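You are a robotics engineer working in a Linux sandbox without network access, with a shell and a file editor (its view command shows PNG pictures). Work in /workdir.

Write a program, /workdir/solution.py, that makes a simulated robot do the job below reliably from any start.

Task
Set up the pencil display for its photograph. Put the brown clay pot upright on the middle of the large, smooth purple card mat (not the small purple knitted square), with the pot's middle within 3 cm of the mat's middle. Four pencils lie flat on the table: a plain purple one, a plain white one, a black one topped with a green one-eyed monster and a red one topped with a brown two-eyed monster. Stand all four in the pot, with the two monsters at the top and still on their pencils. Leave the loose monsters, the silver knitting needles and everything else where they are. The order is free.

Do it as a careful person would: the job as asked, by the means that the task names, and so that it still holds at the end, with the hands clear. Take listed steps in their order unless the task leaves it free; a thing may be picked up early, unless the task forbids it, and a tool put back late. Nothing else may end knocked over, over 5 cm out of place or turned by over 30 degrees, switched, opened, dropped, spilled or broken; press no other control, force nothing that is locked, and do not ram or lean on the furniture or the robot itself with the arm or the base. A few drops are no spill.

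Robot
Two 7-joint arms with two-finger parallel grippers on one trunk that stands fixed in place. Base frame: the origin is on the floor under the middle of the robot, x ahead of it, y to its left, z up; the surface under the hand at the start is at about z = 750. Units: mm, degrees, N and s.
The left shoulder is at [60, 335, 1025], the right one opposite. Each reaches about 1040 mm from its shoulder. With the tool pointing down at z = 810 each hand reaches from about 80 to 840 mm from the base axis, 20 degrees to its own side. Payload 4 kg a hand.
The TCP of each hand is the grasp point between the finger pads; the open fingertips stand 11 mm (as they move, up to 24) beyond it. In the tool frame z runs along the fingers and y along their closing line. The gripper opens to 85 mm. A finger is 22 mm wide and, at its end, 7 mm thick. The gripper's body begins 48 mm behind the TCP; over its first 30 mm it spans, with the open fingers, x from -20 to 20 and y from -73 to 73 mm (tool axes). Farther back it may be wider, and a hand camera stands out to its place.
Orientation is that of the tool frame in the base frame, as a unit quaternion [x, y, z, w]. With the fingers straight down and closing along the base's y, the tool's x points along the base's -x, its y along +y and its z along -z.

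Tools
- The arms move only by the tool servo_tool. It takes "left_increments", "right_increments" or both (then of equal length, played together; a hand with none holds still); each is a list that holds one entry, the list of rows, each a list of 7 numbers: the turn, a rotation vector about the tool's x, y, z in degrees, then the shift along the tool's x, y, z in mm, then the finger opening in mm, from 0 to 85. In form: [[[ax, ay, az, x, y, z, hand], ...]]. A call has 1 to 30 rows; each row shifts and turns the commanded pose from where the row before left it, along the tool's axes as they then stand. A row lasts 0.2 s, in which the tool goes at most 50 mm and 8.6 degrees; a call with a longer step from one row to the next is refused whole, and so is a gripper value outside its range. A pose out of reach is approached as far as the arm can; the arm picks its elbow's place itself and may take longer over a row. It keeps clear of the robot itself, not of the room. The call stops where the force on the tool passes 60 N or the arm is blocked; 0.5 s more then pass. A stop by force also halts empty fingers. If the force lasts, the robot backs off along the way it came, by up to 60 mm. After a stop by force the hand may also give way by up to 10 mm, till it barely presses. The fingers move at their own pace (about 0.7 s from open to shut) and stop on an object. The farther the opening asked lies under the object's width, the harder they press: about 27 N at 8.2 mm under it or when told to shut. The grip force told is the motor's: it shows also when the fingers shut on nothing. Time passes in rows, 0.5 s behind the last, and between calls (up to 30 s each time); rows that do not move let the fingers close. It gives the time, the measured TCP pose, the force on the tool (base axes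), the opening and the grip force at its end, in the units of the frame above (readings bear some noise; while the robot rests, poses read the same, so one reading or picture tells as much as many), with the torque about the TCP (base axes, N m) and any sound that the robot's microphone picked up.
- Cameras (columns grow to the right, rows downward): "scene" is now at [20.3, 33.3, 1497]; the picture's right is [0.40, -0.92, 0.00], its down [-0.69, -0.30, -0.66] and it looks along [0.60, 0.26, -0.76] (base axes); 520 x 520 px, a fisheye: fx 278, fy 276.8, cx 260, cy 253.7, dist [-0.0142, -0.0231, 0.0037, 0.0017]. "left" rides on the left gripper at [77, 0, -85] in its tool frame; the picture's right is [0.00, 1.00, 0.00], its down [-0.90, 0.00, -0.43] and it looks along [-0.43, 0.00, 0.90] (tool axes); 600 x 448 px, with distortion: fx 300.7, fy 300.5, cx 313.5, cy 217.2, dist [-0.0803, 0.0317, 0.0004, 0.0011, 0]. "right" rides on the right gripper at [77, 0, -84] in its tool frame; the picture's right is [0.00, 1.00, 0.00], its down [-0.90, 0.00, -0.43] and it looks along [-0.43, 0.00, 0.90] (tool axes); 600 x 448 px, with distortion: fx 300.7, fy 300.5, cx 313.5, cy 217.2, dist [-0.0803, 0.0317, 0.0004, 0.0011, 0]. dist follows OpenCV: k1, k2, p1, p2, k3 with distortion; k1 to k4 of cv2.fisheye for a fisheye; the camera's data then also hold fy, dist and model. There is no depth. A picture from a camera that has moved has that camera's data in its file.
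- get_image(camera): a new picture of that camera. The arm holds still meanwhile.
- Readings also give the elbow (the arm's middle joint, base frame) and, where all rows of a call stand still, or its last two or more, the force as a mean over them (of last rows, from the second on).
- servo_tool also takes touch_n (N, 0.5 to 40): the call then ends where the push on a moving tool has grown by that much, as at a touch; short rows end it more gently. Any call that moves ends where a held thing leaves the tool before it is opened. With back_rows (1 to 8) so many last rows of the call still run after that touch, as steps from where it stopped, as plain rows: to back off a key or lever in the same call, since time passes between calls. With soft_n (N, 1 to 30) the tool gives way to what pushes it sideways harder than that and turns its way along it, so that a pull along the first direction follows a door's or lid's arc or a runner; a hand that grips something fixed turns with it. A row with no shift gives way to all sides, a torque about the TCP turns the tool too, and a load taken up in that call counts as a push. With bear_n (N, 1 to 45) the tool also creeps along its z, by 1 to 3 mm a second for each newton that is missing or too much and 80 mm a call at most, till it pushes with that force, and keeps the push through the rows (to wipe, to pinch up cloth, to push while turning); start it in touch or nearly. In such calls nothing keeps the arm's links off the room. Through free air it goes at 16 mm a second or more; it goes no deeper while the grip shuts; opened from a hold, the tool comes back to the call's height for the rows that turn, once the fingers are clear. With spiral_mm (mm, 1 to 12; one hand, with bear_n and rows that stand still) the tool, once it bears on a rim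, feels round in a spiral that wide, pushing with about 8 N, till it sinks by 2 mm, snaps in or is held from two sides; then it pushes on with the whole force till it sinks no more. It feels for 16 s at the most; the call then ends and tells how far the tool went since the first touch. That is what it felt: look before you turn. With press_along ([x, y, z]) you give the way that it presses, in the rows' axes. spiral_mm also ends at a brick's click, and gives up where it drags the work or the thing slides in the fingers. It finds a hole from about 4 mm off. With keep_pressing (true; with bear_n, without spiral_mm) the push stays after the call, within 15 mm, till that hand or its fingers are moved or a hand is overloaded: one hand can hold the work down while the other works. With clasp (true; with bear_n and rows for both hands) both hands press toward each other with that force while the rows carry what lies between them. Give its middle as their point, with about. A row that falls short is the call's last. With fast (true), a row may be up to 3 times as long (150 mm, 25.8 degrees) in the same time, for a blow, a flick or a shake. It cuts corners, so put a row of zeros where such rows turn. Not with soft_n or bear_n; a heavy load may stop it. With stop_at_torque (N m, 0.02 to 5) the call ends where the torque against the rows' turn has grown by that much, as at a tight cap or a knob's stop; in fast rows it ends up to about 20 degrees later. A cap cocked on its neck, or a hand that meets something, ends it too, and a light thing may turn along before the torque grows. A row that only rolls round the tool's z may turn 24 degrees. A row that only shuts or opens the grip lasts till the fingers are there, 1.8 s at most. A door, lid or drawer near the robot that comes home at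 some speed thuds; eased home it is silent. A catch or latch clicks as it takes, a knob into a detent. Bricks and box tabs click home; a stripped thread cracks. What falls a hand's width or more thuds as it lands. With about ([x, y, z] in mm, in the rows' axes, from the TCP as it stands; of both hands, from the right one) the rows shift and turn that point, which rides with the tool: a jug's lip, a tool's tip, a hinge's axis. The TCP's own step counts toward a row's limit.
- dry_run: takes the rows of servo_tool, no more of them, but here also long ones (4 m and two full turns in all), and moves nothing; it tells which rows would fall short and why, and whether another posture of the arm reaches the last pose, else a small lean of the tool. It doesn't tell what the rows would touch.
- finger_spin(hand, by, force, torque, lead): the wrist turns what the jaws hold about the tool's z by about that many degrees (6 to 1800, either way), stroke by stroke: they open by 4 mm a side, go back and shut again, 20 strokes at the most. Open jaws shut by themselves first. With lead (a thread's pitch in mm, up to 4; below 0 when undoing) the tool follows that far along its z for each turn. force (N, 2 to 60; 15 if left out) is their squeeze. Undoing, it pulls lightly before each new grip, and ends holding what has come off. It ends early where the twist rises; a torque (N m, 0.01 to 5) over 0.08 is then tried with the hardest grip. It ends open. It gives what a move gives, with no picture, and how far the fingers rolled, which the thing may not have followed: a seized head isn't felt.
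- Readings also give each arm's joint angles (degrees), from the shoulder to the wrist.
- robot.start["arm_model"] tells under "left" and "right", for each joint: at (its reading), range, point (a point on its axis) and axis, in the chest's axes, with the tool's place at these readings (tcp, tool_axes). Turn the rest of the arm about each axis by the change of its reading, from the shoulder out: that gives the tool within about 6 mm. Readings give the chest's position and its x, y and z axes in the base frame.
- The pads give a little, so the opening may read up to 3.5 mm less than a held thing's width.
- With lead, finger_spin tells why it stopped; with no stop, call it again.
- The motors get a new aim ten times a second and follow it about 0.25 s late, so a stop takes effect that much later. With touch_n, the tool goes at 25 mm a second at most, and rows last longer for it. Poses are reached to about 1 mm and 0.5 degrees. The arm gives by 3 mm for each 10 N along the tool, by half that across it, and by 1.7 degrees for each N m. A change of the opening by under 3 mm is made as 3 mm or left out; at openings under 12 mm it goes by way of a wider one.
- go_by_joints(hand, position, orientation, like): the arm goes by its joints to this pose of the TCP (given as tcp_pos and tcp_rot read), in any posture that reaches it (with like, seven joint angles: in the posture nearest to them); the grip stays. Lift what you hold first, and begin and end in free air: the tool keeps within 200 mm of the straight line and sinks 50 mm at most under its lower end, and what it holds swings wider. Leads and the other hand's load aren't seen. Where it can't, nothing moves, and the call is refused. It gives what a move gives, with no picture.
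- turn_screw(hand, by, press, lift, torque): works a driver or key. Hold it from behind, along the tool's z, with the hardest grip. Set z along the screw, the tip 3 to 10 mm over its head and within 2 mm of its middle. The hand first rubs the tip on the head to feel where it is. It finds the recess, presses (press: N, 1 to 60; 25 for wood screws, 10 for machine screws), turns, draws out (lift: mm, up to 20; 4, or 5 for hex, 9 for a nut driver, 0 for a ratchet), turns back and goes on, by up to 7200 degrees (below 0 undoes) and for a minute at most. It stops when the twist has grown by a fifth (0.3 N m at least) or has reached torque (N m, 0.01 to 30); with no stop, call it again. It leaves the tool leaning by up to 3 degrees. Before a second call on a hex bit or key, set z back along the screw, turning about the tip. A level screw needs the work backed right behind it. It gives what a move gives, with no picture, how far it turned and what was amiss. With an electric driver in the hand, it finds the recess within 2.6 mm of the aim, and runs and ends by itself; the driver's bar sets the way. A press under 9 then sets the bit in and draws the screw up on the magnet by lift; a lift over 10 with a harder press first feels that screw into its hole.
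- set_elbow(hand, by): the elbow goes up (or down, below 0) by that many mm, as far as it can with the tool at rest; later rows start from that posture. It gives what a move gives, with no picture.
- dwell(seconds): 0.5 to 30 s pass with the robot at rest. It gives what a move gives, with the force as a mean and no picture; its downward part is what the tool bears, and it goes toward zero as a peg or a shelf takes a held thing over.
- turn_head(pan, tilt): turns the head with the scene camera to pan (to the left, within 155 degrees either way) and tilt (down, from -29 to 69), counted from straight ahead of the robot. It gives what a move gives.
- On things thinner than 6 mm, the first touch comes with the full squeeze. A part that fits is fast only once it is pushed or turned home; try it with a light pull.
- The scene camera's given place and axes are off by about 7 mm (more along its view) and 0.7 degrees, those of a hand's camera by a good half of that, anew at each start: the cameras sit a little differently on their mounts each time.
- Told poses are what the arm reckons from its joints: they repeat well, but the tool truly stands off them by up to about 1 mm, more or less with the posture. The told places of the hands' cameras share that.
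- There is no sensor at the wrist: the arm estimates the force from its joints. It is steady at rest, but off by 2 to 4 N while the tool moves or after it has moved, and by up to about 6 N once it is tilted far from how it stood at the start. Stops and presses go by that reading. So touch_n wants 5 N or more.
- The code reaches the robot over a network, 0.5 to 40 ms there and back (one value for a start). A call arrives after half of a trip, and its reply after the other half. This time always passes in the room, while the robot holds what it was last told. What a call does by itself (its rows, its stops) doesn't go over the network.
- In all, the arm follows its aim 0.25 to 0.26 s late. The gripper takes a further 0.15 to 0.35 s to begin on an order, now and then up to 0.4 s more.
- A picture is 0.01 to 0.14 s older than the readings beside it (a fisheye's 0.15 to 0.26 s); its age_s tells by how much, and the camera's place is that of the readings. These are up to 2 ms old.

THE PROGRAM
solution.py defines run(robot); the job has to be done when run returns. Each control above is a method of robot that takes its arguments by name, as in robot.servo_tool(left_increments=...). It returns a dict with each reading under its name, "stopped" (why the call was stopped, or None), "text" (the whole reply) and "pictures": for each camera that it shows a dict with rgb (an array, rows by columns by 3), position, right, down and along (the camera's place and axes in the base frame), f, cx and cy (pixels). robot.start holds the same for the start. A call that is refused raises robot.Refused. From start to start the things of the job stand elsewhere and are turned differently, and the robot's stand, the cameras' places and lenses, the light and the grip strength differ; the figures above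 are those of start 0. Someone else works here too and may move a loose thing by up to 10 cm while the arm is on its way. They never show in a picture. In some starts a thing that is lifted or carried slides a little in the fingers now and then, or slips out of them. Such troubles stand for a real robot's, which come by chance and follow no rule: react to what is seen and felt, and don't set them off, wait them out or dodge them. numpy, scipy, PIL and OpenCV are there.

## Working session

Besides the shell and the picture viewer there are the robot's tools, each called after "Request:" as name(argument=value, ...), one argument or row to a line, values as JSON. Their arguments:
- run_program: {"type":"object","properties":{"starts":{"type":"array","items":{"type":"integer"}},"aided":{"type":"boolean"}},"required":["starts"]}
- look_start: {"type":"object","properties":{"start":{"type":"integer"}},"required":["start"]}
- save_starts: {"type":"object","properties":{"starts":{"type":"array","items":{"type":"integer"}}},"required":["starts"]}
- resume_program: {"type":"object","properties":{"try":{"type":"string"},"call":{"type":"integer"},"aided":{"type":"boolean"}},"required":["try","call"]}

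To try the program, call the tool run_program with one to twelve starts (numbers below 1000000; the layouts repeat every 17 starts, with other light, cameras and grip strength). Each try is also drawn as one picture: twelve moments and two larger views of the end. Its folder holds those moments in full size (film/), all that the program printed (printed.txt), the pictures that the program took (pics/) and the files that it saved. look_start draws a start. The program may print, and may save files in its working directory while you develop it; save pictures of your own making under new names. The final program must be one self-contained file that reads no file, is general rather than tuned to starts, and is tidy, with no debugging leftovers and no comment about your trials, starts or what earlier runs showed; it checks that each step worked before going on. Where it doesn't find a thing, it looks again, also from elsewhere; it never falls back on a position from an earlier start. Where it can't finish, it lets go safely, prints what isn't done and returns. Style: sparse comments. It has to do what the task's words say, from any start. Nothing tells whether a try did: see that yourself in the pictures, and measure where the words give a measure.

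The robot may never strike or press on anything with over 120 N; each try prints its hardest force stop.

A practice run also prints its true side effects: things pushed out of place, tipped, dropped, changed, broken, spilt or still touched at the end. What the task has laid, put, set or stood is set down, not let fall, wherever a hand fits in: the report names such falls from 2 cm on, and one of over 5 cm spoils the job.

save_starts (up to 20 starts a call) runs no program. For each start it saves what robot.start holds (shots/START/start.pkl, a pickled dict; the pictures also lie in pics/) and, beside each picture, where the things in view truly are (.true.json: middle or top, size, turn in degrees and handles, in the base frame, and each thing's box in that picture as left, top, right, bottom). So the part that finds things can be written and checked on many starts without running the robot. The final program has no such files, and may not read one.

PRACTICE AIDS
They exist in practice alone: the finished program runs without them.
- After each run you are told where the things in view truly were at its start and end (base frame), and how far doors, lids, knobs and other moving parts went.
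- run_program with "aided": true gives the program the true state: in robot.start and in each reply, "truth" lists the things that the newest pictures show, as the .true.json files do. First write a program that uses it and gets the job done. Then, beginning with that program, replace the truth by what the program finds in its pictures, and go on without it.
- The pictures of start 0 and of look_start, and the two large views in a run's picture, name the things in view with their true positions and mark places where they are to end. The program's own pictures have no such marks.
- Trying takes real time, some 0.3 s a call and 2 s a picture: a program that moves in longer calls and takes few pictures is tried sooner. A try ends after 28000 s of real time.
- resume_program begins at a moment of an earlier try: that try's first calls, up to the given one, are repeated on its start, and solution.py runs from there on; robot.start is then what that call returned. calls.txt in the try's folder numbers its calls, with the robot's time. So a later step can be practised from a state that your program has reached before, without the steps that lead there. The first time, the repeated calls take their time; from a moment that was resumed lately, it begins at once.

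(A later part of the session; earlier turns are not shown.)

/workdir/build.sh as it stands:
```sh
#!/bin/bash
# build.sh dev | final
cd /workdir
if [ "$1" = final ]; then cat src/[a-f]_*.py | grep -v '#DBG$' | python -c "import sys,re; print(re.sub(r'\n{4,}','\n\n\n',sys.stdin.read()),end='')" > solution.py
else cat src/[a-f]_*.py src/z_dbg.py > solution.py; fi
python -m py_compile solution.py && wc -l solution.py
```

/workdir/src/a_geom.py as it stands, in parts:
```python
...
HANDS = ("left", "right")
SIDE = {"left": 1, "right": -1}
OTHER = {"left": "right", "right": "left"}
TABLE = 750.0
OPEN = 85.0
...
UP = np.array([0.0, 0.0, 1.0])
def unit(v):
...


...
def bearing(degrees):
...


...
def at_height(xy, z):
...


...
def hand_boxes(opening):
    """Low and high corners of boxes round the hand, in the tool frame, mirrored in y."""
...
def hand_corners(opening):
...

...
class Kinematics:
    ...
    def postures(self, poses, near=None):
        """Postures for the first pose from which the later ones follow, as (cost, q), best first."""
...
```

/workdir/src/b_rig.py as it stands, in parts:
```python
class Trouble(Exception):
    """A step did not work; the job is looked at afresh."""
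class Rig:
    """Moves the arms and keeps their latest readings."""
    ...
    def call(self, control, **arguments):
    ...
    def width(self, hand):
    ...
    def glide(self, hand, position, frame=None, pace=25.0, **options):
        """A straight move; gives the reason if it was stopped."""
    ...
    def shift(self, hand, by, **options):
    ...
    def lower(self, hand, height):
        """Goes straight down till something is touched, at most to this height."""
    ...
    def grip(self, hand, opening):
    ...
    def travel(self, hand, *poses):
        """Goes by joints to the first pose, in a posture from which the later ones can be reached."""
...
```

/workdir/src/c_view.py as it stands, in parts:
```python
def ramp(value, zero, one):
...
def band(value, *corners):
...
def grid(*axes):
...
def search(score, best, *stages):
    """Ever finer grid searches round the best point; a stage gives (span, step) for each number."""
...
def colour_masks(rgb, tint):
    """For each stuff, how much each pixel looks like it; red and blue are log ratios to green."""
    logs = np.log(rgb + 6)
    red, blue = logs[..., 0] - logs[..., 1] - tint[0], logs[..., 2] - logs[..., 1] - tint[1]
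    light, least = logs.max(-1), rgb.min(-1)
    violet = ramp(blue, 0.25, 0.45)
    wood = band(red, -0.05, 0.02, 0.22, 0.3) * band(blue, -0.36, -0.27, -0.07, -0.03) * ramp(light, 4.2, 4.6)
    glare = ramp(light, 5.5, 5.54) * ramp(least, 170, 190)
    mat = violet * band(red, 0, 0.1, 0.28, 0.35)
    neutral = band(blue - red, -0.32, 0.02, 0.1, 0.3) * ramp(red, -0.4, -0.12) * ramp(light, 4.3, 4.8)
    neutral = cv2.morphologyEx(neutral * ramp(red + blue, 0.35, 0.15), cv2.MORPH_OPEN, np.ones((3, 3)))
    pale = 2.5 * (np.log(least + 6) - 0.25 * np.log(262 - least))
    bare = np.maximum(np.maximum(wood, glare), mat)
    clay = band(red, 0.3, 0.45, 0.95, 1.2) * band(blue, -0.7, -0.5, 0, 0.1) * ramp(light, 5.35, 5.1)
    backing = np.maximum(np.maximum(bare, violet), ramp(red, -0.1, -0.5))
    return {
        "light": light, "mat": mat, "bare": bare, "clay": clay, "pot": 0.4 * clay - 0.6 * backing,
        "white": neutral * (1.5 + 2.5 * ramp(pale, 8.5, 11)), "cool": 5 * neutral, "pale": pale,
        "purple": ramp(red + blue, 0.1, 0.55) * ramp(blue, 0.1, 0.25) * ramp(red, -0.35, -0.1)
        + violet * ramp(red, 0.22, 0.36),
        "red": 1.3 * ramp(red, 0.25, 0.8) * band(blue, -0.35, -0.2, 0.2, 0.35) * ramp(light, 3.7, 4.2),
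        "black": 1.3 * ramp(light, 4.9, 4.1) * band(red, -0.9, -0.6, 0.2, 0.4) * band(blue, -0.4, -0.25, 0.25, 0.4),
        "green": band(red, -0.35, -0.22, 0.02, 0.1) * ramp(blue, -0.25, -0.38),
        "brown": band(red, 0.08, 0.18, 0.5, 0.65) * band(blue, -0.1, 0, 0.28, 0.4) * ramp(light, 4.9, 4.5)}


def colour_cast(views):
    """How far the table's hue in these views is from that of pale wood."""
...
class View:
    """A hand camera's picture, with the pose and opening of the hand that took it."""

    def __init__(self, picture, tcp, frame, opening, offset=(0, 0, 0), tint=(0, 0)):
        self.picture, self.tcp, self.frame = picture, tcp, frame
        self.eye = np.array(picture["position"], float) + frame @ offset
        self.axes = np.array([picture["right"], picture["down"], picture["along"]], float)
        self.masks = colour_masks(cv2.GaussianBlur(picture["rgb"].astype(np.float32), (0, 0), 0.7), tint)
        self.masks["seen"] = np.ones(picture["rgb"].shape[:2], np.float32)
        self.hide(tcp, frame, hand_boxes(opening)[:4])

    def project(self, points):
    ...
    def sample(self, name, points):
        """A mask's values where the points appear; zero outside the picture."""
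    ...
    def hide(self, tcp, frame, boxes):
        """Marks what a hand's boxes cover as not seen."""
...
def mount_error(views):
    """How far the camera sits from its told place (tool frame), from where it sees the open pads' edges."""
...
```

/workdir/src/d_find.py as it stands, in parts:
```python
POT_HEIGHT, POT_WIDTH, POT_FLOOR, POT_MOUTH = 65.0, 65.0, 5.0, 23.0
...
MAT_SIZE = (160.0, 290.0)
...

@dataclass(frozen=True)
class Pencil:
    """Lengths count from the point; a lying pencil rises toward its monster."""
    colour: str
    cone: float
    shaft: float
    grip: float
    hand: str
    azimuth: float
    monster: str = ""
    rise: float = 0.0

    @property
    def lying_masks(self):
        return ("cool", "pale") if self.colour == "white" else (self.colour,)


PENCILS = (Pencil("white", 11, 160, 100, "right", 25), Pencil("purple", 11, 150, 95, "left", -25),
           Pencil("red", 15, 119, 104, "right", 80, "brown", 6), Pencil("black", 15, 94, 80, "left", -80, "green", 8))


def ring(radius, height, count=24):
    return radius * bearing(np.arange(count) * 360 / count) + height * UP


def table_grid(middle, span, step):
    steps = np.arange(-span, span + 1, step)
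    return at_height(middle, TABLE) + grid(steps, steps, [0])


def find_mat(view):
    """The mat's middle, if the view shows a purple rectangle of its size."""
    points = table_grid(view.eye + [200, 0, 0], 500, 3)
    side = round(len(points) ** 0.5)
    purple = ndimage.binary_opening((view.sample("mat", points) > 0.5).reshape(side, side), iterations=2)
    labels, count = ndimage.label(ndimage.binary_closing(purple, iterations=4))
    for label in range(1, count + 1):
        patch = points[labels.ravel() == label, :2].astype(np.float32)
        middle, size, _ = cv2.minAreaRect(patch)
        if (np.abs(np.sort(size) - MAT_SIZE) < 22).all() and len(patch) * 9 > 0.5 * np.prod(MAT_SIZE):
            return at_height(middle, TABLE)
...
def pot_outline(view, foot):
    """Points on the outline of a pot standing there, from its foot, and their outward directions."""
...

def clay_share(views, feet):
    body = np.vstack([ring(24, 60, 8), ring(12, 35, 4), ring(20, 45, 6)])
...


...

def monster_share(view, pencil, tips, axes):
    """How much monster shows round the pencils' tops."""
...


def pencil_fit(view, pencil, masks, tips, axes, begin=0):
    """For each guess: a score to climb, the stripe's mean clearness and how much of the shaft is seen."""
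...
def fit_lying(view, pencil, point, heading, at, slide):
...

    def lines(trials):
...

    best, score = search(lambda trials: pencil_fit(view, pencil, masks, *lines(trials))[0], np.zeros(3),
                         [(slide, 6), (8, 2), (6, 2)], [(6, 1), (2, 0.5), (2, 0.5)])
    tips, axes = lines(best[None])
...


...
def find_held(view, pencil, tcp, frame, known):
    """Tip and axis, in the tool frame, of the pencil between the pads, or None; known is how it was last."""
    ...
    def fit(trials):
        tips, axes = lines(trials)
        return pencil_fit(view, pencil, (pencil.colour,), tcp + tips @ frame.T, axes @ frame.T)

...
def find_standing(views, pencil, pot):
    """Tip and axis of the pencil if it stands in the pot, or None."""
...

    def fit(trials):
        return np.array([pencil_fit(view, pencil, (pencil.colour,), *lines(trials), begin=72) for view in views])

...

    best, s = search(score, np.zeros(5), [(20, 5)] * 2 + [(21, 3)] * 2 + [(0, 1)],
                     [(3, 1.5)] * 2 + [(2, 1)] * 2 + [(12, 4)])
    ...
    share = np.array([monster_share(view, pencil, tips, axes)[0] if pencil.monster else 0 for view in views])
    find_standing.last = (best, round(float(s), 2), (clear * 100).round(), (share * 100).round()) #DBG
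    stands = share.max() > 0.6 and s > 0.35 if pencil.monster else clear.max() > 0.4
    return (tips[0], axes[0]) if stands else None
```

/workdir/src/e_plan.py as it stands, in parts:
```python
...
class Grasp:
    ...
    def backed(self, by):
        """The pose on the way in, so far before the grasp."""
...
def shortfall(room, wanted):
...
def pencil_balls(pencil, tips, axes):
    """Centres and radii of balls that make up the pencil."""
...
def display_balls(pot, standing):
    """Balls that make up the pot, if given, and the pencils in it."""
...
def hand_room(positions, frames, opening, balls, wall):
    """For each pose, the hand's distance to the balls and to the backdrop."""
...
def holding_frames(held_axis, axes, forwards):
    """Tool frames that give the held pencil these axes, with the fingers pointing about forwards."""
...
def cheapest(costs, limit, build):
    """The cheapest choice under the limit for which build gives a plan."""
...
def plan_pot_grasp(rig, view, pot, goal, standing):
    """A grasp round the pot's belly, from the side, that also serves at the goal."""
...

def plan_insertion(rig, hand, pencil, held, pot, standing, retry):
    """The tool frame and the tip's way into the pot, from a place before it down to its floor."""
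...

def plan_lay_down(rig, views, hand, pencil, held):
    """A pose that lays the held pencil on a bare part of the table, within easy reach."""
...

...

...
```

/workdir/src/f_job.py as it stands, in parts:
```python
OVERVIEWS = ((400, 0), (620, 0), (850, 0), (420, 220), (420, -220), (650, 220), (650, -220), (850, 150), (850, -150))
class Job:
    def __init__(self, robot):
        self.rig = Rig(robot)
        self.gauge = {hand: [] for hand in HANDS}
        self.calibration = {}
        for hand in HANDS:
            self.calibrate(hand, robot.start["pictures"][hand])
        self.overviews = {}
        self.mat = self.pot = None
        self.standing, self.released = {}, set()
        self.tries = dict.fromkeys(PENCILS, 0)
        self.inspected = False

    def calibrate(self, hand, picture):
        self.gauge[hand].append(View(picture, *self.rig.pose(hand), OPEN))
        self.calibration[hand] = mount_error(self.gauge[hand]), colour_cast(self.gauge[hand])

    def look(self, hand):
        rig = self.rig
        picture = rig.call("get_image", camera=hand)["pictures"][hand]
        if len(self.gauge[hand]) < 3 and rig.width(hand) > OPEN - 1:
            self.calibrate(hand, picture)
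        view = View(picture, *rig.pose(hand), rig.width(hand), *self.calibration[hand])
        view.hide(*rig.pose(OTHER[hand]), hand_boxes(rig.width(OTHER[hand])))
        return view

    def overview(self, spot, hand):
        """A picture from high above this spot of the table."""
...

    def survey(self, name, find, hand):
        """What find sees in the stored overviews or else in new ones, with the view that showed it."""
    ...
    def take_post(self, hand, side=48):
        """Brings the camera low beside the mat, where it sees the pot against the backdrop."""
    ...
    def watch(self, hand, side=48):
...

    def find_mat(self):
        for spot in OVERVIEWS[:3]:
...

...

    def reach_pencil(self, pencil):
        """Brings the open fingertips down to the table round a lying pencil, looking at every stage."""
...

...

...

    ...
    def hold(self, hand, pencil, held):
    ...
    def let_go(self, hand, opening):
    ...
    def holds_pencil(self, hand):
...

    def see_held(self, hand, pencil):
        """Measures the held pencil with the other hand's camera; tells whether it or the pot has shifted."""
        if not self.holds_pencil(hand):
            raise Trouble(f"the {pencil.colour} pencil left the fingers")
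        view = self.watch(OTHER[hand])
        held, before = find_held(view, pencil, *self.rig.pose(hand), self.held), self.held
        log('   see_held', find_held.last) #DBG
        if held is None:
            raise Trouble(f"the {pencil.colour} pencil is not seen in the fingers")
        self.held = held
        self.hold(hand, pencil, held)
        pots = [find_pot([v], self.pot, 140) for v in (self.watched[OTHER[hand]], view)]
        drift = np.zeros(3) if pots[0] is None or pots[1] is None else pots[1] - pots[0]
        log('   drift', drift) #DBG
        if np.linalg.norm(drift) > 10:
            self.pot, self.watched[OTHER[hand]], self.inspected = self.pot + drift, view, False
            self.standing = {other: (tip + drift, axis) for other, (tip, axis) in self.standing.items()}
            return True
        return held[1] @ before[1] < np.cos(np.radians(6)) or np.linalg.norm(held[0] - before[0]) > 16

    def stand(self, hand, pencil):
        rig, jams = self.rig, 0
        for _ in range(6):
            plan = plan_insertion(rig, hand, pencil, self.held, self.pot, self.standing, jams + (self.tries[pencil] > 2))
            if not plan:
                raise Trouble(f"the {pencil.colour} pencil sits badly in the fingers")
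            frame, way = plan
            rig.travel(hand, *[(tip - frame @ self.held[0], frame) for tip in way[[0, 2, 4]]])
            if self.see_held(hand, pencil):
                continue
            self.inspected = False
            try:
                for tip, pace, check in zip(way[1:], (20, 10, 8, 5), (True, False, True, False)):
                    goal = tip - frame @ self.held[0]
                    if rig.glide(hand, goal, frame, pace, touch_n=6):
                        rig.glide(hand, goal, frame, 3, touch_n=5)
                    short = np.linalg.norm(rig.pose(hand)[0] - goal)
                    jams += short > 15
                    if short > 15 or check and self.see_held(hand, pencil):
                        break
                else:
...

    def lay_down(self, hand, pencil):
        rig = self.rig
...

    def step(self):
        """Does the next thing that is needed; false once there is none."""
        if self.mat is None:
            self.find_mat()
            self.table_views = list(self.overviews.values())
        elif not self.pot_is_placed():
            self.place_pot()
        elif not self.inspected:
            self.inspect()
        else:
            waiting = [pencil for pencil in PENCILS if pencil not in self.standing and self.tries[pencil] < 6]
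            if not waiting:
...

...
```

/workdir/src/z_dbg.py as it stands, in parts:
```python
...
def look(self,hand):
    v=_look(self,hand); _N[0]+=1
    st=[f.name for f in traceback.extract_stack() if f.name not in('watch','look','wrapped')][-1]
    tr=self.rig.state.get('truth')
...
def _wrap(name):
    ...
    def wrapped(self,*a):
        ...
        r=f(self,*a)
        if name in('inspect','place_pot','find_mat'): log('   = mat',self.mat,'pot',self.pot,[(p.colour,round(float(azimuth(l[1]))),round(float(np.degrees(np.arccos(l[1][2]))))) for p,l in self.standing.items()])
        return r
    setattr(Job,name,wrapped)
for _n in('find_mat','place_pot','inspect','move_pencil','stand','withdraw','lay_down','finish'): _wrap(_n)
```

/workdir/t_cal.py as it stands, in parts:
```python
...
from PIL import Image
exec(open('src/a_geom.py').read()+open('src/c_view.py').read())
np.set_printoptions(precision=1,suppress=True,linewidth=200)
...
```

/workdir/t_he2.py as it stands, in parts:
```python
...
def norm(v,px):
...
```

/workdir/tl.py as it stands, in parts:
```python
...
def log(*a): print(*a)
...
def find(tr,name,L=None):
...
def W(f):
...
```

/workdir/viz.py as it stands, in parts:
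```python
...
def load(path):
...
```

View /tmp/a.png

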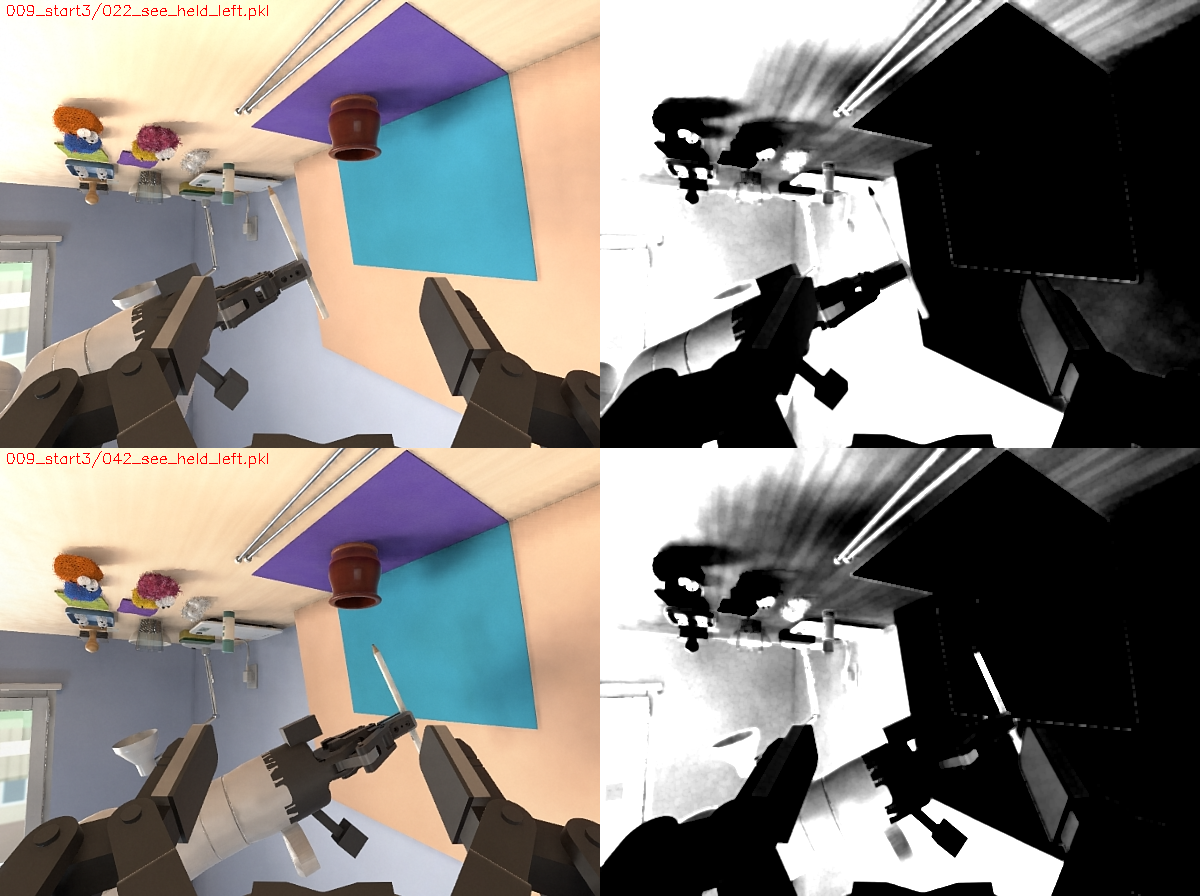

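```bash
cd /workdir && git init -q 2>/dev/null; printf 'runs\nshots\nstart0\n*.pkl\n__pycache__\n' > .gitignore; git add -A >/dev/null 2>&1; git commit -qm "first full run" 2>&1 | tail -1; python - <<'E'
def sub(p,*pairs):
    s=open(p).read()
    for a,b in pairs:
        assert s.count(a)==1,(p,a,s.count(a))
        s=s.replace(a,b)
    open(p,'w').write(s)
sub('src/c_view.py',
('''        "white": neutral * (1.5 + 2.5 * ramp(pale, 8.5, 11)), "cool": 5 * neutral, "pale": pale,
''','''        "white": 1.5 * neutral, "cool": 5 * neutral, "pale": pale,
'''),
('''    def __init__(self, picture, tcp, frame, opening, offset=(0, 0, 0), tint=(0, 0)):
        self.picture, self.tcp, self.frame = picture, tcp, frame
        self.eye = np.array(picture["position"], float) + frame @ offset
        self.axes = np.array([picture["right"], picture["down"], picture["along"]], float)
''','''    def __init__(self, picture, tcp, frame, opening, offset=(0, 0, 0), tint=(0, 0), aim=(0, 0, 0)):
        self.picture, self.tcp, self.frame = picture, tcp, frame
        swivel = Rotation.from_rotvec(frame @ aim)
        self.eye = tcp + swivel.apply(picture["position"] + frame @ offset - tcp)
        self.axes = swivel.apply([picture["right"], picture["down"], picture["along"]])
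'''))
open('src/c_view.py','a').write('''

def aim_error(view, seen, known):
    """The turn of the camera about the TCP (tool frame) that puts a point where it is known to be."""
    seen = view.eye + unit(seen - view.eye) * np.linalg.norm(known - view.eye)
    return np.cross(unit(seen - view.tcp), unit(known - view.tcp)) @ view.frame
''')
s=open('src/d_find.py').read()
a=s.index('def clay_share'); b=s.index('def monster_share')
s=s[:a]+'''def clay_share(view, feet):
    body = np.vstack([ring(24, 60, 8), ring(12, 35, 4), ring(20, 45, 6)])
    return view.sample("clay", feet[:, None] + body).mean(1)


def fit_pot(view, foot, sink=0):
    """The foot of the upright pot whose outline fits best near here, up to sink higher or lower, or None."""
    def contrast(feet, points, outward):
        inside, outside = feet[:, None] + points - outward, feet[:, None] + points + outward
        seen = view.sample("seen", outside)
        edge = seen * (view.sample("pot", inside) - view.sample("pot", outside))
        return edge.sum(1) / np.maximum(seen.sum(1), 24)

    for reach, stage in ((4.0, [(30, 3), (30, 3), (sink, 5)]), (2.0, [(4, 0.5), (4, 0.5), (min(sink, 5), 1)])):
        points, outward = pot_outline(view, foot)
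        foot, score = search(lambda feet: contrast(feet, points, reach * outward), foot, stage)
    fit_pot.last = (round(float(score), 2), round(float(clay_share(view, foot[None])[0]), 2)) #DBG
    return foot if score > 0.36 and clay_share(view, foot[None])[0] > 0.5 else None


def find_pot(view, middle, span):
    spots = table_grid(middle, span, 8)
    fill = clay_share(view, spots)
    for _ in range(3):
        spot = spots[np.argmax(fill)]
        fill[np.linalg.norm(spots - spot, axis=1) < 60] = -1
        foot = fit_pot(view, spot)
        if foot is not None:
            return foot
    return None


def cross_bearings(sightings):
    """The place on the table that agrees best with (view, place) pairs; bearings count more than ranges."""
    rays = [unit((place - view.eye)[:2]) for view, place in sightings]
    weights = [np.eye(2) - 0.9 * np.outer(ray, ray) for ray in rays]
    total = sum(weight @ place[:2] for weight, (_, place) in zip(weights, sightings))
    return at_height(np.linalg.solve(sum(weights), total), TABLE)


def ridge(view, masks, points, axes):
    """How clearly a pencil-wide stripe runs through the points, from -1 to 1, in all masks of any group."""
    across = unit(np.cross(axes, points - view.eye))

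    def stripe(mask):
        far, left, right, beyond = (view.sample(mask, points + side * across) for side in (-5.5, -1.8, 1.8, 5.5))
        return (left + right) / 2 - np.maximum(far, beyond)

    return np.clip(np.max([np.min([stripe(mask) for mask in group], 0) for group in masks], 0), -1, 1)


'''+s[b:]
open('src/d_find.py','w').write(s)
sub('src/d_find.py',
('''        return ("cool", "pale") if self.colour == "white" else (self.colour,)
''','''        return [["cool", "pale"]] if self.colour == "white" else [[self.colour]]

    @property
    def held_masks(self):
        return [["white"], ["pale"]] if self.colour == "white" else [[self.colour]]

    @property
    def release(self):
        """The opening at which the fingers are clear of it."""
        return 50 if self.monster else 30
'''),
('''PENCILS = (Pencil("white", 11, 160, 100, "right", 25), Pencil("purple", 11, 150, 95, "left", -25),
           Pencil("red", 15, 119, 104, "right", 80, "brown", 6), Pencil("black", 15, 94, 80, "left", -80, "green", 8))''',
'''PENCILS = (Pencil("white", 11, 160, 100, "right", 30), Pencil("purple", 11, 150, 95, "left", -10),
           Pencil("black", 15, 94, 79, "left", -65, "green", 8), Pencil("red", 15, 119, 100, "right", 80, "brown", 6))'''),
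('''[(slide, 6), (8, 2), (6, 2)], [(6, 1), (2, 0.5), (2, 0.5)])''','''[(slide, 6), (8, 2), (6, 2)], [(min(slide, 6), 1), (2, 0.5), (2, 0.5)])'''),
('pencil_fit(view, pencil, (pencil.colour,), tcp','pencil_fit(view, pencil, pencil.held_masks, tcp'),
('pencil_fit(view, pencil, (pencil.colour,), *lines','pencil_fit(view, pencil, [[pencil.colour]], *lines'),
('''    best, s = search(score, np.zeros(5)''','''    best, quality = search(score, np.zeros(5)'''),
('round(float(s), 2), (clear','round(float(quality), 2), (clear'),
('and s > 0.35','and quality > 0.35'))

s=open('src/e_plan.py').read()
a=s.index('def plan_insertion'); b=s.index('def plan_lay_down')
s=s[:a]+'''@dataclass
class Insertion:
    """The tool frame, the tip's way from before the pot down to its floor, and the hand's shifts after it."""
    frame: np.ndarray
    way: np.ndarray
    aside: np.ndarray
    back: np.ndarray

    def pose(self, held, stage):
        return self.way[stage] - self.frame @ held[0], self.frame


def plan_insertion(rig, hand, pencil, held, pot, standing, retry):
    """The pencil goes in leaning nearly as it will rest, if possible away from the fingers."""
    choices = grid(np.arange(-180, 180, 10), [5, 0, -5, 9], np.arange(-10, 61, 10))
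    swing, offset, heading = choices.T
    toward, forwards = bearing(pencil.azimuth + swing), bearing(-SIDE[hand] * heading)
    axes = np.cos(np.radians(24)) * UP + np.sin(np.radians(24)) * toward
    frames = holding_frames(held[1], axes, forwards)
    floor = pot + (POT_FLOOR + 6) * UP - 12 * toward + offset[:, None] * np.cross(UP, toward)
    over = floor + 20 * toward + 74 * UP
    ways = np.stack([over - 115 * forwards + 25 * UP, over + 20 * UP, over, floor + 49 * axes, floor], 1)
    sideways = (toward * frames[:, :, 1]).sum(1)
    asides = 13 * sideways[:, None] * frames[:, :, 1]
    backs = unit(np.maximum(-frames[:, :, 2], [-1, -1, 0.1]))

    costs = np.abs(swing) / 20 + np.abs(offset - 5) / 5 + np.abs(heading - 20) / 20
    costs = costs + 3 * bool(pencil.monster) * (1 - (toward * forwards).sum(1)) + 2 * retry * (costs < 0.8)
    balls, (centres, radii) = display_balls(pot, standing), display_balls(None, standing)
    crowding = np.zeros((3, len(choices)))
    carried = [(ways[:, 0] + ways[:, 1]) / 2, ways[:, 1], ways[:, 3], floor]
    for tips, opening in [(tips, 8) for tips in carried] + [(floor + asides + by * backs, pencil.release) for by in (0, 30)]:
        positions = tips - frames @ held[0]
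        corners = positions[:, None] + hand_corners(opening) @ frames.transpose(0, 2, 1)
        floors = TABLE + np.interp(np.linalg.norm((corners - pot)[..., :2], axis=-1), [100, 200], [10, 45])
        room = np.minimum(hand_room(positions, frames, opening, balls, rig.wall), (corners[..., 2] - floors).min(1))
        crowding[0] = np.maximum(crowding[0], shortfall(room, 7) / 2)
    for tips in carried:
        mine, sizes = pencil_balls(pencil, tips, axes)
        gaps = np.linalg.norm(mine[:, :, None] - centres, axis=-1) - sizes[:, None] - radii
        bulky = (sizes[:, None] + radii > 10) | (mine[:, :, None, 2] > pot[2] + POT_HEIGHT + 25)
        crowding[1:] = np.maximum(crowding[1:], [shortfall(gaps.min((1, 2)), 1) / 5,
                                                 shortfall(np.where(bulky, gaps, 99).min((1, 2)), 6) / 3])
        costs = costs + shortfall(rig.wall - (mine[..., 0] + sizes).max(1), 5) / 4

    def build(i):
        plan = Insertion(frames[i], ways[i], asides[i], backs[i])
        log('   insertion', choices[i], crowding[:, i]) #DBG
        return rig.arms[hand].postures([plan.pose(held, stage) for stage in (0, 2, 4)]) and plan

    return cheapest(costs + crowding.sum(0), 9 + 2 * retry, build)


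'''+s[b:]
open('src/e_plan.py','w').write(s)

s=open('src/f_job.py').read()
def between(s,a,b,new):
    i=s.index(a); j=s.index(b,i); return s[:i]+new+s[j:]
s=between(s,'    def __init__(self, robot):','    def overview(','''    def __init__(self, robot):
        self.rig = Rig(robot)
        self.gauge, self.mount, self.aim = {hand: [] for hand in HANDS}, {}, dict.fromkeys(HANDS, np.zeros(3))
        for hand in HANDS:
            self.calibrate(hand, robot.start["pictures"][hand])
        self.overviews, self.table_views = {}, []
        self.mat = self.pot = self.pot_view = self.held = None
        self.standing, self.released = {}, set()
        self.tries = dict.fromkeys(PENCILS, 0)
        self.inspected = self.just_placed = False

    def calibrate(self, hand, picture):
        self.gauge[hand].append(View(picture, *self.rig.pose(hand), OPEN))
        self.mount[hand] = mount_error(self.gauge[hand]), colour_cast(self.gauge[hand])

    def look(self, hand):
        rig = self.rig
        picture = rig.call("get_image", camera=hand)["pictures"][hand]
        if len(self.gauge[hand]) < 3 and rig.width(hand) > OPEN - 1:
            self.calibrate(hand, picture)
        view = View(picture, *rig.pose(hand), rig.width(hand), *self.mount[hand], self.aim[hand])
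        view.hide(*rig.pose(OTHER[hand]), hand_boxes(rig.width(OTHER[hand])))
        return view

''')
s=between(s,'    def find_mat(self):','    def reach_pencil(','''    def locate_mat(self):
        self.table_views = [self.overview(spot, "right") for spot in OVERVIEWS[:3]]
        self.mat, _ = self.survey("mat", find_mat, "right")
        self.rig.wall, self.rig.middle = self.mat[0] + MAT_SIZE[0] / 2 + 15, self.mat[1]

    def locate_pot(self):
        self.pot, self.pot_view = self.survey("pot", lambda view: find_pot(view, view.eye + [100, 0, 0], 420), "right")

    def lose_pot(self):
        self.pot, self.inspected, self.just_placed = None, False, False
        self.overviews.clear()

    def pot_is_placed(self):
        return self.pot is not None and np.linalg.norm(self.pot - self.mat) < (23 if self.released else 12)

    def see_pot(self, hand, span):
        """Where this hand's camera shows the pot; if pencils hide it, where it was."""
        self.pot_view = self.look(hand)
        pot = find_pot(self.pot_view, self.pot, span)
        return self.pot if pot is None and self.standing else pot

    def reach_pot(self):
        """Brings the open fingers round the pot, looking at every stage."""
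        rig = self.rig
        for _ in range(6):
            grasp = plan_pot_grasp(rig, self.pot_view, self.pot, self.mat, self.standing)
            if not grasp:
                break
            rig.grip(grasp.hand, OPEN)
            rig.travel(grasp.hand, grasp.backed(150), grasp.backed(0), (grasp.position + self.mat - self.pot, grasp.frame))
            for by in (150, 75, 35, 0):
                stopped = by < 150 and rig.glide(grasp.hand, *grasp.backed(by), pace=12, touch_n=10)
                pot = self.see_pot(grasp.hand, 140)
                if stopped or pot is None or np.linalg.norm(pot - self.pot) > (12 if by == 150 else 5):
                    break
                grasp.position, self.pot = grasp.position + pot - self.pot, pot
            else:
                return grasp
            rig.glide(grasp.hand, *grasp.backed(150))
            self.pot = self.see_pot(grasp.hand, 200)
            if self.pot is None:
                break
        self.lose_pot()
        raise Trouble("the pot is not where it can be grasped")

    def place_pot(self):
        rig = self.rig
        grasp = self.reach_pot()
        hand, hang = grasp.hand, self.pot - grasp.position
        self.inspected, rig.tall = False, None
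        try:
            rig.grip(hand, 0)
            target = self.pot + 25 * UP
            for _ in range(30):
                if abs(rig.width(hand) - POT_WIDTH) > 8:
                    raise Trouble("the pot is not in the fingers")
                if rig.glide(hand, target - hang, grasp.frame, pace=12):
                    raise Trouble("carrying the pot was stopped")
                here = rig.pose(hand)[0] + hang
                foot = fit_pot(self.look(hand), here, 30)
                log('   carry', foot, foot is not None and foot - here, rig.width(hand)) #DBG
                if foot is not None and np.linalg.norm(foot - here) > 8:
                    hang, here = hang + foot - here, foot
                left = np.linalg.norm((self.mat - here)[:2])
                if left < 3:
                    break
                target = at_height(here + (self.mat - here) * min(1, 70 / left) * (here[2] > TABLE + 16), TABLE + 25)
        finally:
            if abs(rig.width(hand) - POT_WIDTH) < 8:
                rig.lower(hand, TABLE - 10 - hang[2])
            rig.grip(hand, OPEN)
            grasp.position = rig.pose(hand)[0]
            rig.glide(hand, *grasp.backed(60), pace=12)
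            rig.glide(hand, *grasp.backed(150))
            self.pot = at_height(grasp.position + hang, TABLE)
            self.pot, self.just_placed = self.see_pot(hand, 160), not self.standing
            if self.pot is None:
                self.lose_pot()

    def sight_pot(self):
        """Looks at the pot from both sides; gives the views and (hand, view, foot) where it shows."""
        views = [self.look(hand) for hand in HANDS]
        feet = [find_pot(view, self.pot, 140) for view in views]
        return views, [(hand, view, foot) for hand, view, foot in zip(HANDS, views, feet) if foot is not None]

    def inspect(self):
        """Finds the pot, the mat and the pencils that stand in the pot, from both sides."""
        rig = self.rig
        rig.tall = self.pot[:2]
        for hand in sorted(HANDS, key=lambda h: -rig.pose(h)[0][0]):
            rig.grip(hand, OPEN)
            self.take_post(hand)
        views, sightings = self.sight_pot()
        if not sightings:
            self.lose_pot()
            raise Trouble("the pot is not seen upright on the mat")
        pot = cross_bearings([sighting[1:] for sighting in sightings])
        log('   pot', pot - self.pot, [s[2] - self.pot for s in sightings]) #DBG
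        if self.just_placed and np.linalg.norm(pot - self.pot) < 8:
            for hand, view, foot in sightings:
                self.aim[hand] = self.aim[hand] + aim_error(view, foot + 33 * UP, self.pot + 33 * UP)
            log('   aim', np.degrees(list(self.aim.values()))) #DBG
            pot = self.pot
        self.pot, self.pot_view, self.just_placed = pot, views[0], False
        mats = [(view, mat) for view, mat in zip(views, map(find_mat, views)) if mat is not None]
        if len(mats) == 2 and np.linalg.norm(cross_bearings(mats) - self.mat) > 10:
            self.mat = cross_bearings(mats)
        self.standing = {}
        for side in (None, 15, 30):
            if side:
                views.append(self.watch(HANDS[side > 20], side))
            for pencil in self.released - set(self.standing):
                line = find_standing(views, pencil, self.pot)
                log('   standing?', pencil.colour, find_standing.last) #DBG
                if line:
                    self.standing[pencil] = line
            if len(self.standing) == len(self.released):
                break
        if len(self.standing) < len(self.released):
            self.overviews.clear()
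        self.released, self.inspected = set(self.standing), True

''')
s=between(s,'    def see_held(','    def lay_down(','''    def see_held(self, hand, pencil):
        """Measures the held pencil with the other hand's camera; tells whether it or the pot has shifted."""
        if not self.holds_pencil(hand):
            raise Trouble(f"the {pencil.colour} pencil left the fingers")
        for side in (48, 28):
            view = self.watch(OTHER[hand], side)
            held = find_held(view, pencil, *self.rig.pose(hand), self.held)
            log('   see_held', find_held.last) #DBG
            if held:
                break
        else:
            raise Trouble(f"the {pencil.colour} pencil is not seen in the fingers")
        before, self.held = self.held, held
        self.hold(hand, pencil, held)
        pot = find_pot(view, self.pot, 140)
        drift = np.zeros(3) if pot is None else pot - self.pot
        log('   drift', drift) #DBG
        if np.linalg.norm(drift) > 12:
            self.pot, self.inspected = pot, False
            self.standing = {other: (tip + drift, axis) for other, (tip, axis) in self.standing.items()}
            return True
        return held[1] @ before[1] < np.cos(np.radians(6)) or np.linalg.norm(held[0] - before[0]) > 16

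    def stand(self, hand, pencil):
        rig, jams = self.rig, 0
        for _ in range(6):
            plan = plan_insertion(rig, hand, pencil, self.held, self.pot, self.standing, jams + (self.tries[pencil] > 2))
            if not plan:
                raise Trouble(f"the {pencil.colour} pencil sits badly in the fingers")
            rig.travel(hand, *[plan.pose(self.held, stage) for stage in (0, 2, 4)])
            if self.see_held(hand, pencil):
                continue
            self.inspected = False
            try:
                for stage, pace, check in ((1, 20, True), (2, 10, False), (3, 8, True), (4, 5, False)):
                    goal = plan.pose(self.held, stage)
                    if rig.glide(hand, *goal, pace, touch_n=6) and self.holds_pencil(hand):
                        rig.glide(hand, *goal, 3, touch_n=5)
                    short = np.linalg.norm(rig.pose(hand)[0] - goal[0])
                    jams += short > 15
                    if short > 15 or check and self.see_held(hand, pencil):
                        break
                else:
                    self.let_go(hand, pencil.release)
                    rig.shift(hand, plan.aside, pace=5)
                    return
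            finally:
                self.withdraw(hand, pencil, plan)
        raise Trouble(f"the {pencil.colour} pencil does not go into the pot")

    def withdraw(self, hand, pencil, plan):
        """Leaves the pot, drawing the pencil out first if it is still held."""
        rig = self.rig
        position, frame = rig.pose(hand)
        if self.holds_pencil(hand):
            tip, axis = position + frame @ self.held[0], frame @ self.held[1]
            if axis[2] > 0.7 and tip[2] < TABLE + POT_HEIGHT:
                rig.shift(hand, axis * (TABLE + POT_HEIGHT + 6 - tip[2]) / axis[2], pace=8)
            rise = shortfall((rig.pose(hand)[0] + frame @ self.held[0])[2], TABLE + POT_HEIGHT + 40)
            rig.shift(hand, rise * UP, pace=12)
        if self.holds_pencil(hand):
            rig.shift(hand, plan.way[0] - plan.way[1], pace=15)
        else:
            self.released.add(pencil)
            self.let_go(hand, pencil.release)
            self.look(OTHER[hand]) #DBG
            rig.shift(hand, 40 * plan.back, pace=8)
            self.look(OTHER[hand]) #DBG
            rig.shift(hand, 90 * plan.back + 20 * UP)

''')
s=between(s,'        if self.mat is None:\n            self.find_mat()','        else:\n            waiting','''        if self.mat is None:
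            self.locate_mat()
        elif self.pot is None:
            self.locate_pot()
        elif not self.inspected and (self.released or self.pot_is_placed()):
            self.inspect()
        elif not self.pot_is_placed():
            self.place_pot()
''')
open('src/f_job.py','w').write(s)
sub('src/z_dbg.py',('self.calibration[hand]','(*self.mount[hand],self.aim[hand])'),("'place_pot','find_mat')","'place_pot','locate_mat')"),("('find_mat','place_pot'","('locate_mat','locate_pot','place_pot'"),("not in('watch','look','wrapped')","not in('watch','look','wrapped','<listcomp>')"))
E
./build.sh dev; python - <<'E'
from tl import *
for f in sorted(glob.glob('runs/00[89]*/*see_held*')):
    v=W(f); t=find(v.truth,'blunt pencil',160)
    if t and t['centre'][2]>860:
        g=find_held(v,PENCILS[0],*v.other,(np.array([-100,0,20.]),np.array([1.,0,0])))
        print(f,find_held.last,g and (np.array(t['centre'])-v.other[0])@v.other[1]-g[0]-80*g[1])
E
```

```text
bash: line 75: git: command not found
1302 solution.py
runs/008_start0/021_see_held_left.pkl (array([ 0.5, -1. , -1. ]), 0.53, 0.91, 0.82) [-0.6 -0.   2.2]
runs/008_start0/027_see_held_left.pkl (array([  0.5,  -1. , -11. ]), 0.51, 0.86, 0.86) [ 0.  -0.1  2.4]
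runs/008_start0/033_see_held_left.pkl (array([  0.5,  -1. , -20. ]), 0.51, 0.9, 0.82) [-1.1  0.5  2.1]
runs/008_start0/039_see_held_left.pkl (array([ 0. , -1.5,  0. ]), 0.49, 0.85, 0.82) [-0.3 -0.2  2.2]
runs/008_start0/045_see_held_left.pkl (array([ 0., -1., -8.]), 0.49, 0.86, 0.82) [-0.1 -0.3  2.1]
runs/008_start0/051_see_held_left.pkl (array([  0. ,  -1.5, -20. ]), 0.53, 0.92, 0.82) [-0.4 -0.3  2.2]
runs/009_start0/026_see_held_left.pkl (array([ 0., -1., -1.]), 0.51, 0.88, 0.82) [ 0.3 -0.3  1.6]
runs/009_start0/027_see_held_left.pkl (array([ 0.5, -1. , -1. ]), 0.5, 0.86, 0.82) [ 0.  -0.2  1.9]
runs/009_start0/028_see_held_left.pkl (array([ 0.5, -1. ,  1. ]), 0.54, 0.98, 0.82) [ 2.5 -0.2  1.6]
runs/009_start0/029_see_held_left.pkl (array([ 0.5, -0.5, -4. ]), 0.61, 0.97, 0.86) [-3.   0.4  1.2]
runs/009_start1/019_see_held_left.pkl (array([ 0.5, -0.5, -1. ]), 0.28, 0.6, 0.82) [-2.6  0.3  1.7]
runs/009_start1/025_see_held_left.pkl (array([  1. ,  -4.5, -12. ]), 0.48, 0.83, 0.86) [-1.8  0.7  2.2]
runs/009_start1/026_see_held_left.pkl (array([ 1. , -3.5,  0. ]), 0.51, 0.88, 0.82) [ 9.1 -0.   0.7]
runs/009_start1/027_see_held_left.pkl (array([  1. ,  -3.5, -11. ]), 0.62, 0.99, 0.86) [-1.3 -0.   0.7]
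runs/009_start2/115_see_held_left.pkl (array([-2.,  1.,  1.]), 0.1, 0.39, 0.82) [1.7 1.  0.9]
runs/009_start2/116_see_held_left.pkl (array([1. , 2.5, 8. ]), 0.52, 0.92, 0.81) [ 8.6  1.2 -1.9]
runs/009_start2/117_see_held_left.pkl (array([-0.5,  2.5,  1. ]), 0.63, 0.99, 0.86) [ 2.   0.6 -0.7]
runs/009_start3/022_see_held_left.pkl (array([ 4.5, -6. , -1. ]), -0.02, 0.24, 0.82) None
runs/009_start3/028_see_held_left.pkl (array([-75.,   0.,  40.]), -0.07, 0.21, 0.15) None
runs/009_start3/034_see_held_left.pkl (array([  2.5,  -2. , -20. ]), -0.02, 0.26, 0.82) None
runs/009_start3/035_see_held_left.pkl (array([ -3.,  -2., -20.]), -0.01, 0.27, 0.82) None
runs/009_start3/041_see_held_left.pkl (array([ 0.5, -4.5,  8. ]), 0.02, 0.3, 0.82) None
runs/009_start3/042_see_held_left.pkl (array([0. , 0.5, 8. ]), 0.46, 0.94, 0.68) [10.5  0.5 -0.3]
runs/009_start3/043_see_held_left.pkl (array([-1.,  1.,  8.]), 0.6, 0.98, 0.85) [9.9 0.  0.1]
```

```bash
cd /workdir && python - <<'E'
from tl import *
for f in ['runs/009_start3/022_see_held_left.pkl','runs/009_start2/115_see_held_left.pkl','runs/009_start1/019_see_held_left.pkl']:
    v=W(f); t=find(v.truth,'blunt pencil',160); c=np.array(t['centre']); ax=v.other[1][:,0]; ac=unit(np.cross(ax,c-v.eye))
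    print(f,pickle.load(open(f,'rb'))[3][1]*100)
    for s in(-50,-20,60):
        px=v.project(c+s*ax+np.arange(-10,11,2.)[:,None]*ac).round().astype(int); print(s,*v.picture['rgb'][px[:,1],px[:,0]])
E
```

```text
runs/009_start3/022_see_held_left.pkl [ 2.6 -1.1]
-50 [148 154 167] [150 154 168] [151 155 168] [195 192 191] [219 202 183] [211 190 168] [201 181 162] [179 171 167] [156 157 165] [155 161 173] [157 161 173]
-20 [163 167 181] [164 169 182] [166 169 182] [198 195 195] [255 250 239] [204 186 166] [199 184 169] [195 187 181] [173 174 183] [173 176 189] [172 176 188]
60 [194 197 210] [195 197 209] [197 197 206] [245 233 223] [255 253 238] [201 187 172] [183 165 149] [192 164 142] [245 201 167] [247 197 161] [246 196 161]
runs/009_start2/115_see_held_left.pkl [-5.7 -0.1]
-50 [148 167 184] [149 166 184] [151 169 185] [153 171 188] [159 174 185] [193 201 193] [164 167 153] [155 153 138] [151 155 152] [166 180 191] [162 181 197]
-20 [173 194 213] [173 193 213] [176 198 217] [175 196 215] [179 197 210] [182 191 184] [154 156 147] [140 143 135] [155 154 147] [222 202 175] [228 202 169]
60 [236 214 178] [237 214 180] [237 215 181] [230 216 188] [241 238 220] [164 166 156] [162 162 153] [160 160 149] [235 219 190] [239 219 184] [240 220 184]
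runs/009_start1/019_see_held_left.pkl [ 1.7 -1. ]
-50 [126 131 145] [126 131 144] [132 134 143] [197 190 182] [207 195 181] [199 186 172] [179 169 162] [146 143 146] [120 123 135] [120 125 139] [120 126 138]
-20 [131 135 148] [130 135 148] [144 145 151] [196 188 181] [204 192 178] [194 182 166] [172 165 157] [145 143 145] [129 134 145] [129 134 147] [129 133 146]
60 [150 155 168] [151 155 168] [159 160 167] [205 197 188] [209 198 184] [197 182 167] [194 177 160] [186 157 134] [189 153 128] [190 154 129] [191 155 129]
```

```bash
cd /workdir && cat > ed.py <<'E'
def sub(p,*pairs):
    s=open(p).read()
    for a,b in pairs:
        assert s.count(a)==1,(p,a,s.count(a))
        s=s.replace(a,b)
    open(p,'w').write(s)
def between(p,a,b,new):
    s=open(p).read(); i=s.index(a); j=s.index(b,i) if b else len(s); open(p,'w').write(s[:i]+new+s[j:])
E
python - <<'E'
from ed import *
between('src/c_view.py','    neutral = band(','    pale =','''    plain = ramp(red, -0.4, -0.12) * ramp(light, 4.3, 4.8) * ramp(red + blue, 0.35, 0.15)
    neutral, ivory = (cv2.morphologyEx(plain * band(blue - red, *hues), cv2.MORPH_OPEN, np.ones((3, 3)))
                      for hues in ((-0.32, 0.02, 0.1, 0.3), (-0.31, -0.19, -0.03, 0.12)))
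''')
sub('src/c_view.py',('"cool": 5 * neutral, "pale": pale,','"ivory": 1.3 * ivory, "cool": 5 * neutral, "pale": pale,'))
sub('src/d_find.py',('[["white"], ["pale"]]','[["white"], ["ivory"], ["pale"]]'))
E
cat > t_h2.py <<'E'
from tl import *
for f in sorted(glob.glob(f'runs/{sys.argv[1]}*/*see_held*')):
    v=W(f); t=find(v.truth,'blunt pencil',160)
    if t and t['centre'][2]>860:
        g=find_held(v,PENCILS[0],*v.other,(np.array([-100,0,20.]),np.array([1.,0,0])))
        print(f,find_held.last,g and (np.array(t['centre'])-v.other[0])@v.other[1]-g[0]-80*g[1])
E
python t_h2.py 009; mkdir -p bak; cp -r src bak/v1; ./build.sh dev
```

```text
runs/009_start0/026_see_held_left.pkl (array([ 0.5, -0.5, -4. ]), 0.59, 0.95, 0.86) [-2.7 -0.3  1. ]
runs/009_start0/027_see_held_left.pkl (array([ 0.5, -0.5, -1. ]), 0.56, 0.94, 0.82) [ 0.  -0.2  1.4]
runs/009_start0/028_see_held_left.pkl (array([-0.5, -2. , -1. ]), 0.56, 0.98, 0.82) [ 0.5 -0.2  2.9]
runs/009_start0/029_see_held_left.pkl (array([ 0.5, -0.5, -4. ]), 0.62, 0.98, 0.86) [-3.   0.4  1.2]
runs/009_start1/019_see_held_left.pkl (array([ 0. ,  0.5, -1. ]), 0.54, 0.92, 0.82) [-2.6  0.3  0.8]
runs/009_start1/025_see_held_left.pkl (array([  0.5,  -4. , -12. ]), 0.52, 0.88, 0.86) [-1.9  0.7  1.7]
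runs/009_start1/026_see_held_left.pkl (array([ 0.5, -3.5, -1. ]), 0.56, 0.96, 0.8) [ 8.  -0.   0.8]
runs/009_start1/027_see_held_left.pkl (array([  1. ,  -3.5, -11. ]), 0.62, 0.99, 0.86) [-1.3 -0.   0.7]
runs/009_start2/115_see_held_left.pkl (array([1., 3., 0.]), 0.54, 0.92, 0.82) [ 0.6  1.  -2.2]
runs/009_start2/116_see_held_left.pkl (array([1. , 2.5, 8. ]), 0.52, 0.92, 0.81) [ 8.6  1.2 -1.9]
runs/009_start2/117_see_held_left.pkl (array([-0.5,  2.5,  1. ]), 0.63, 0.99, 0.86) [ 2.   0.6 -0.7]
runs/009_start3/022_see_held_left.pkl (array([0.5, 1. , 1. ]), 0.53, 0.9, 0.82) [ 2.7  0.  -0.5]
runs/009_start3/028_see_held_left.pkl (array([  0.,   1., -10.]), 0.54, 0.93, 0.82) [ 1.   0.1 -0.1]
runs/009_start3/034_see_held_left.pkl (array([  0. ,   1.5, -20. ]), 0.47, 0.86, 0.82) [ 0.9  0.4 -1.1]
runs/009_start3/035_see_held_left.pkl (array([  0.5,   1. , -19. ]), 0.54, 0.9, 0.86) [ 2.2 -0.1  0.2]
runs/009_start3/041_see_held_left.pkl (array([ 0.5,  1. , -3. ]), 0.54, 0.88, 0.86) [-0.3  0.3 -0.5]
runs/009_start3/042_see_held_left.pkl (array([0., 1., 7.]), 0.48, 0.97, 0.68) [ 9.5  0.5 -0.8]
runs/009_start3/043_see_held_left.pkl (array([1., 0., 4.]), 0.6, 1.0, 0.86) [5.9 0.  0.2]
1303 solution.py
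```

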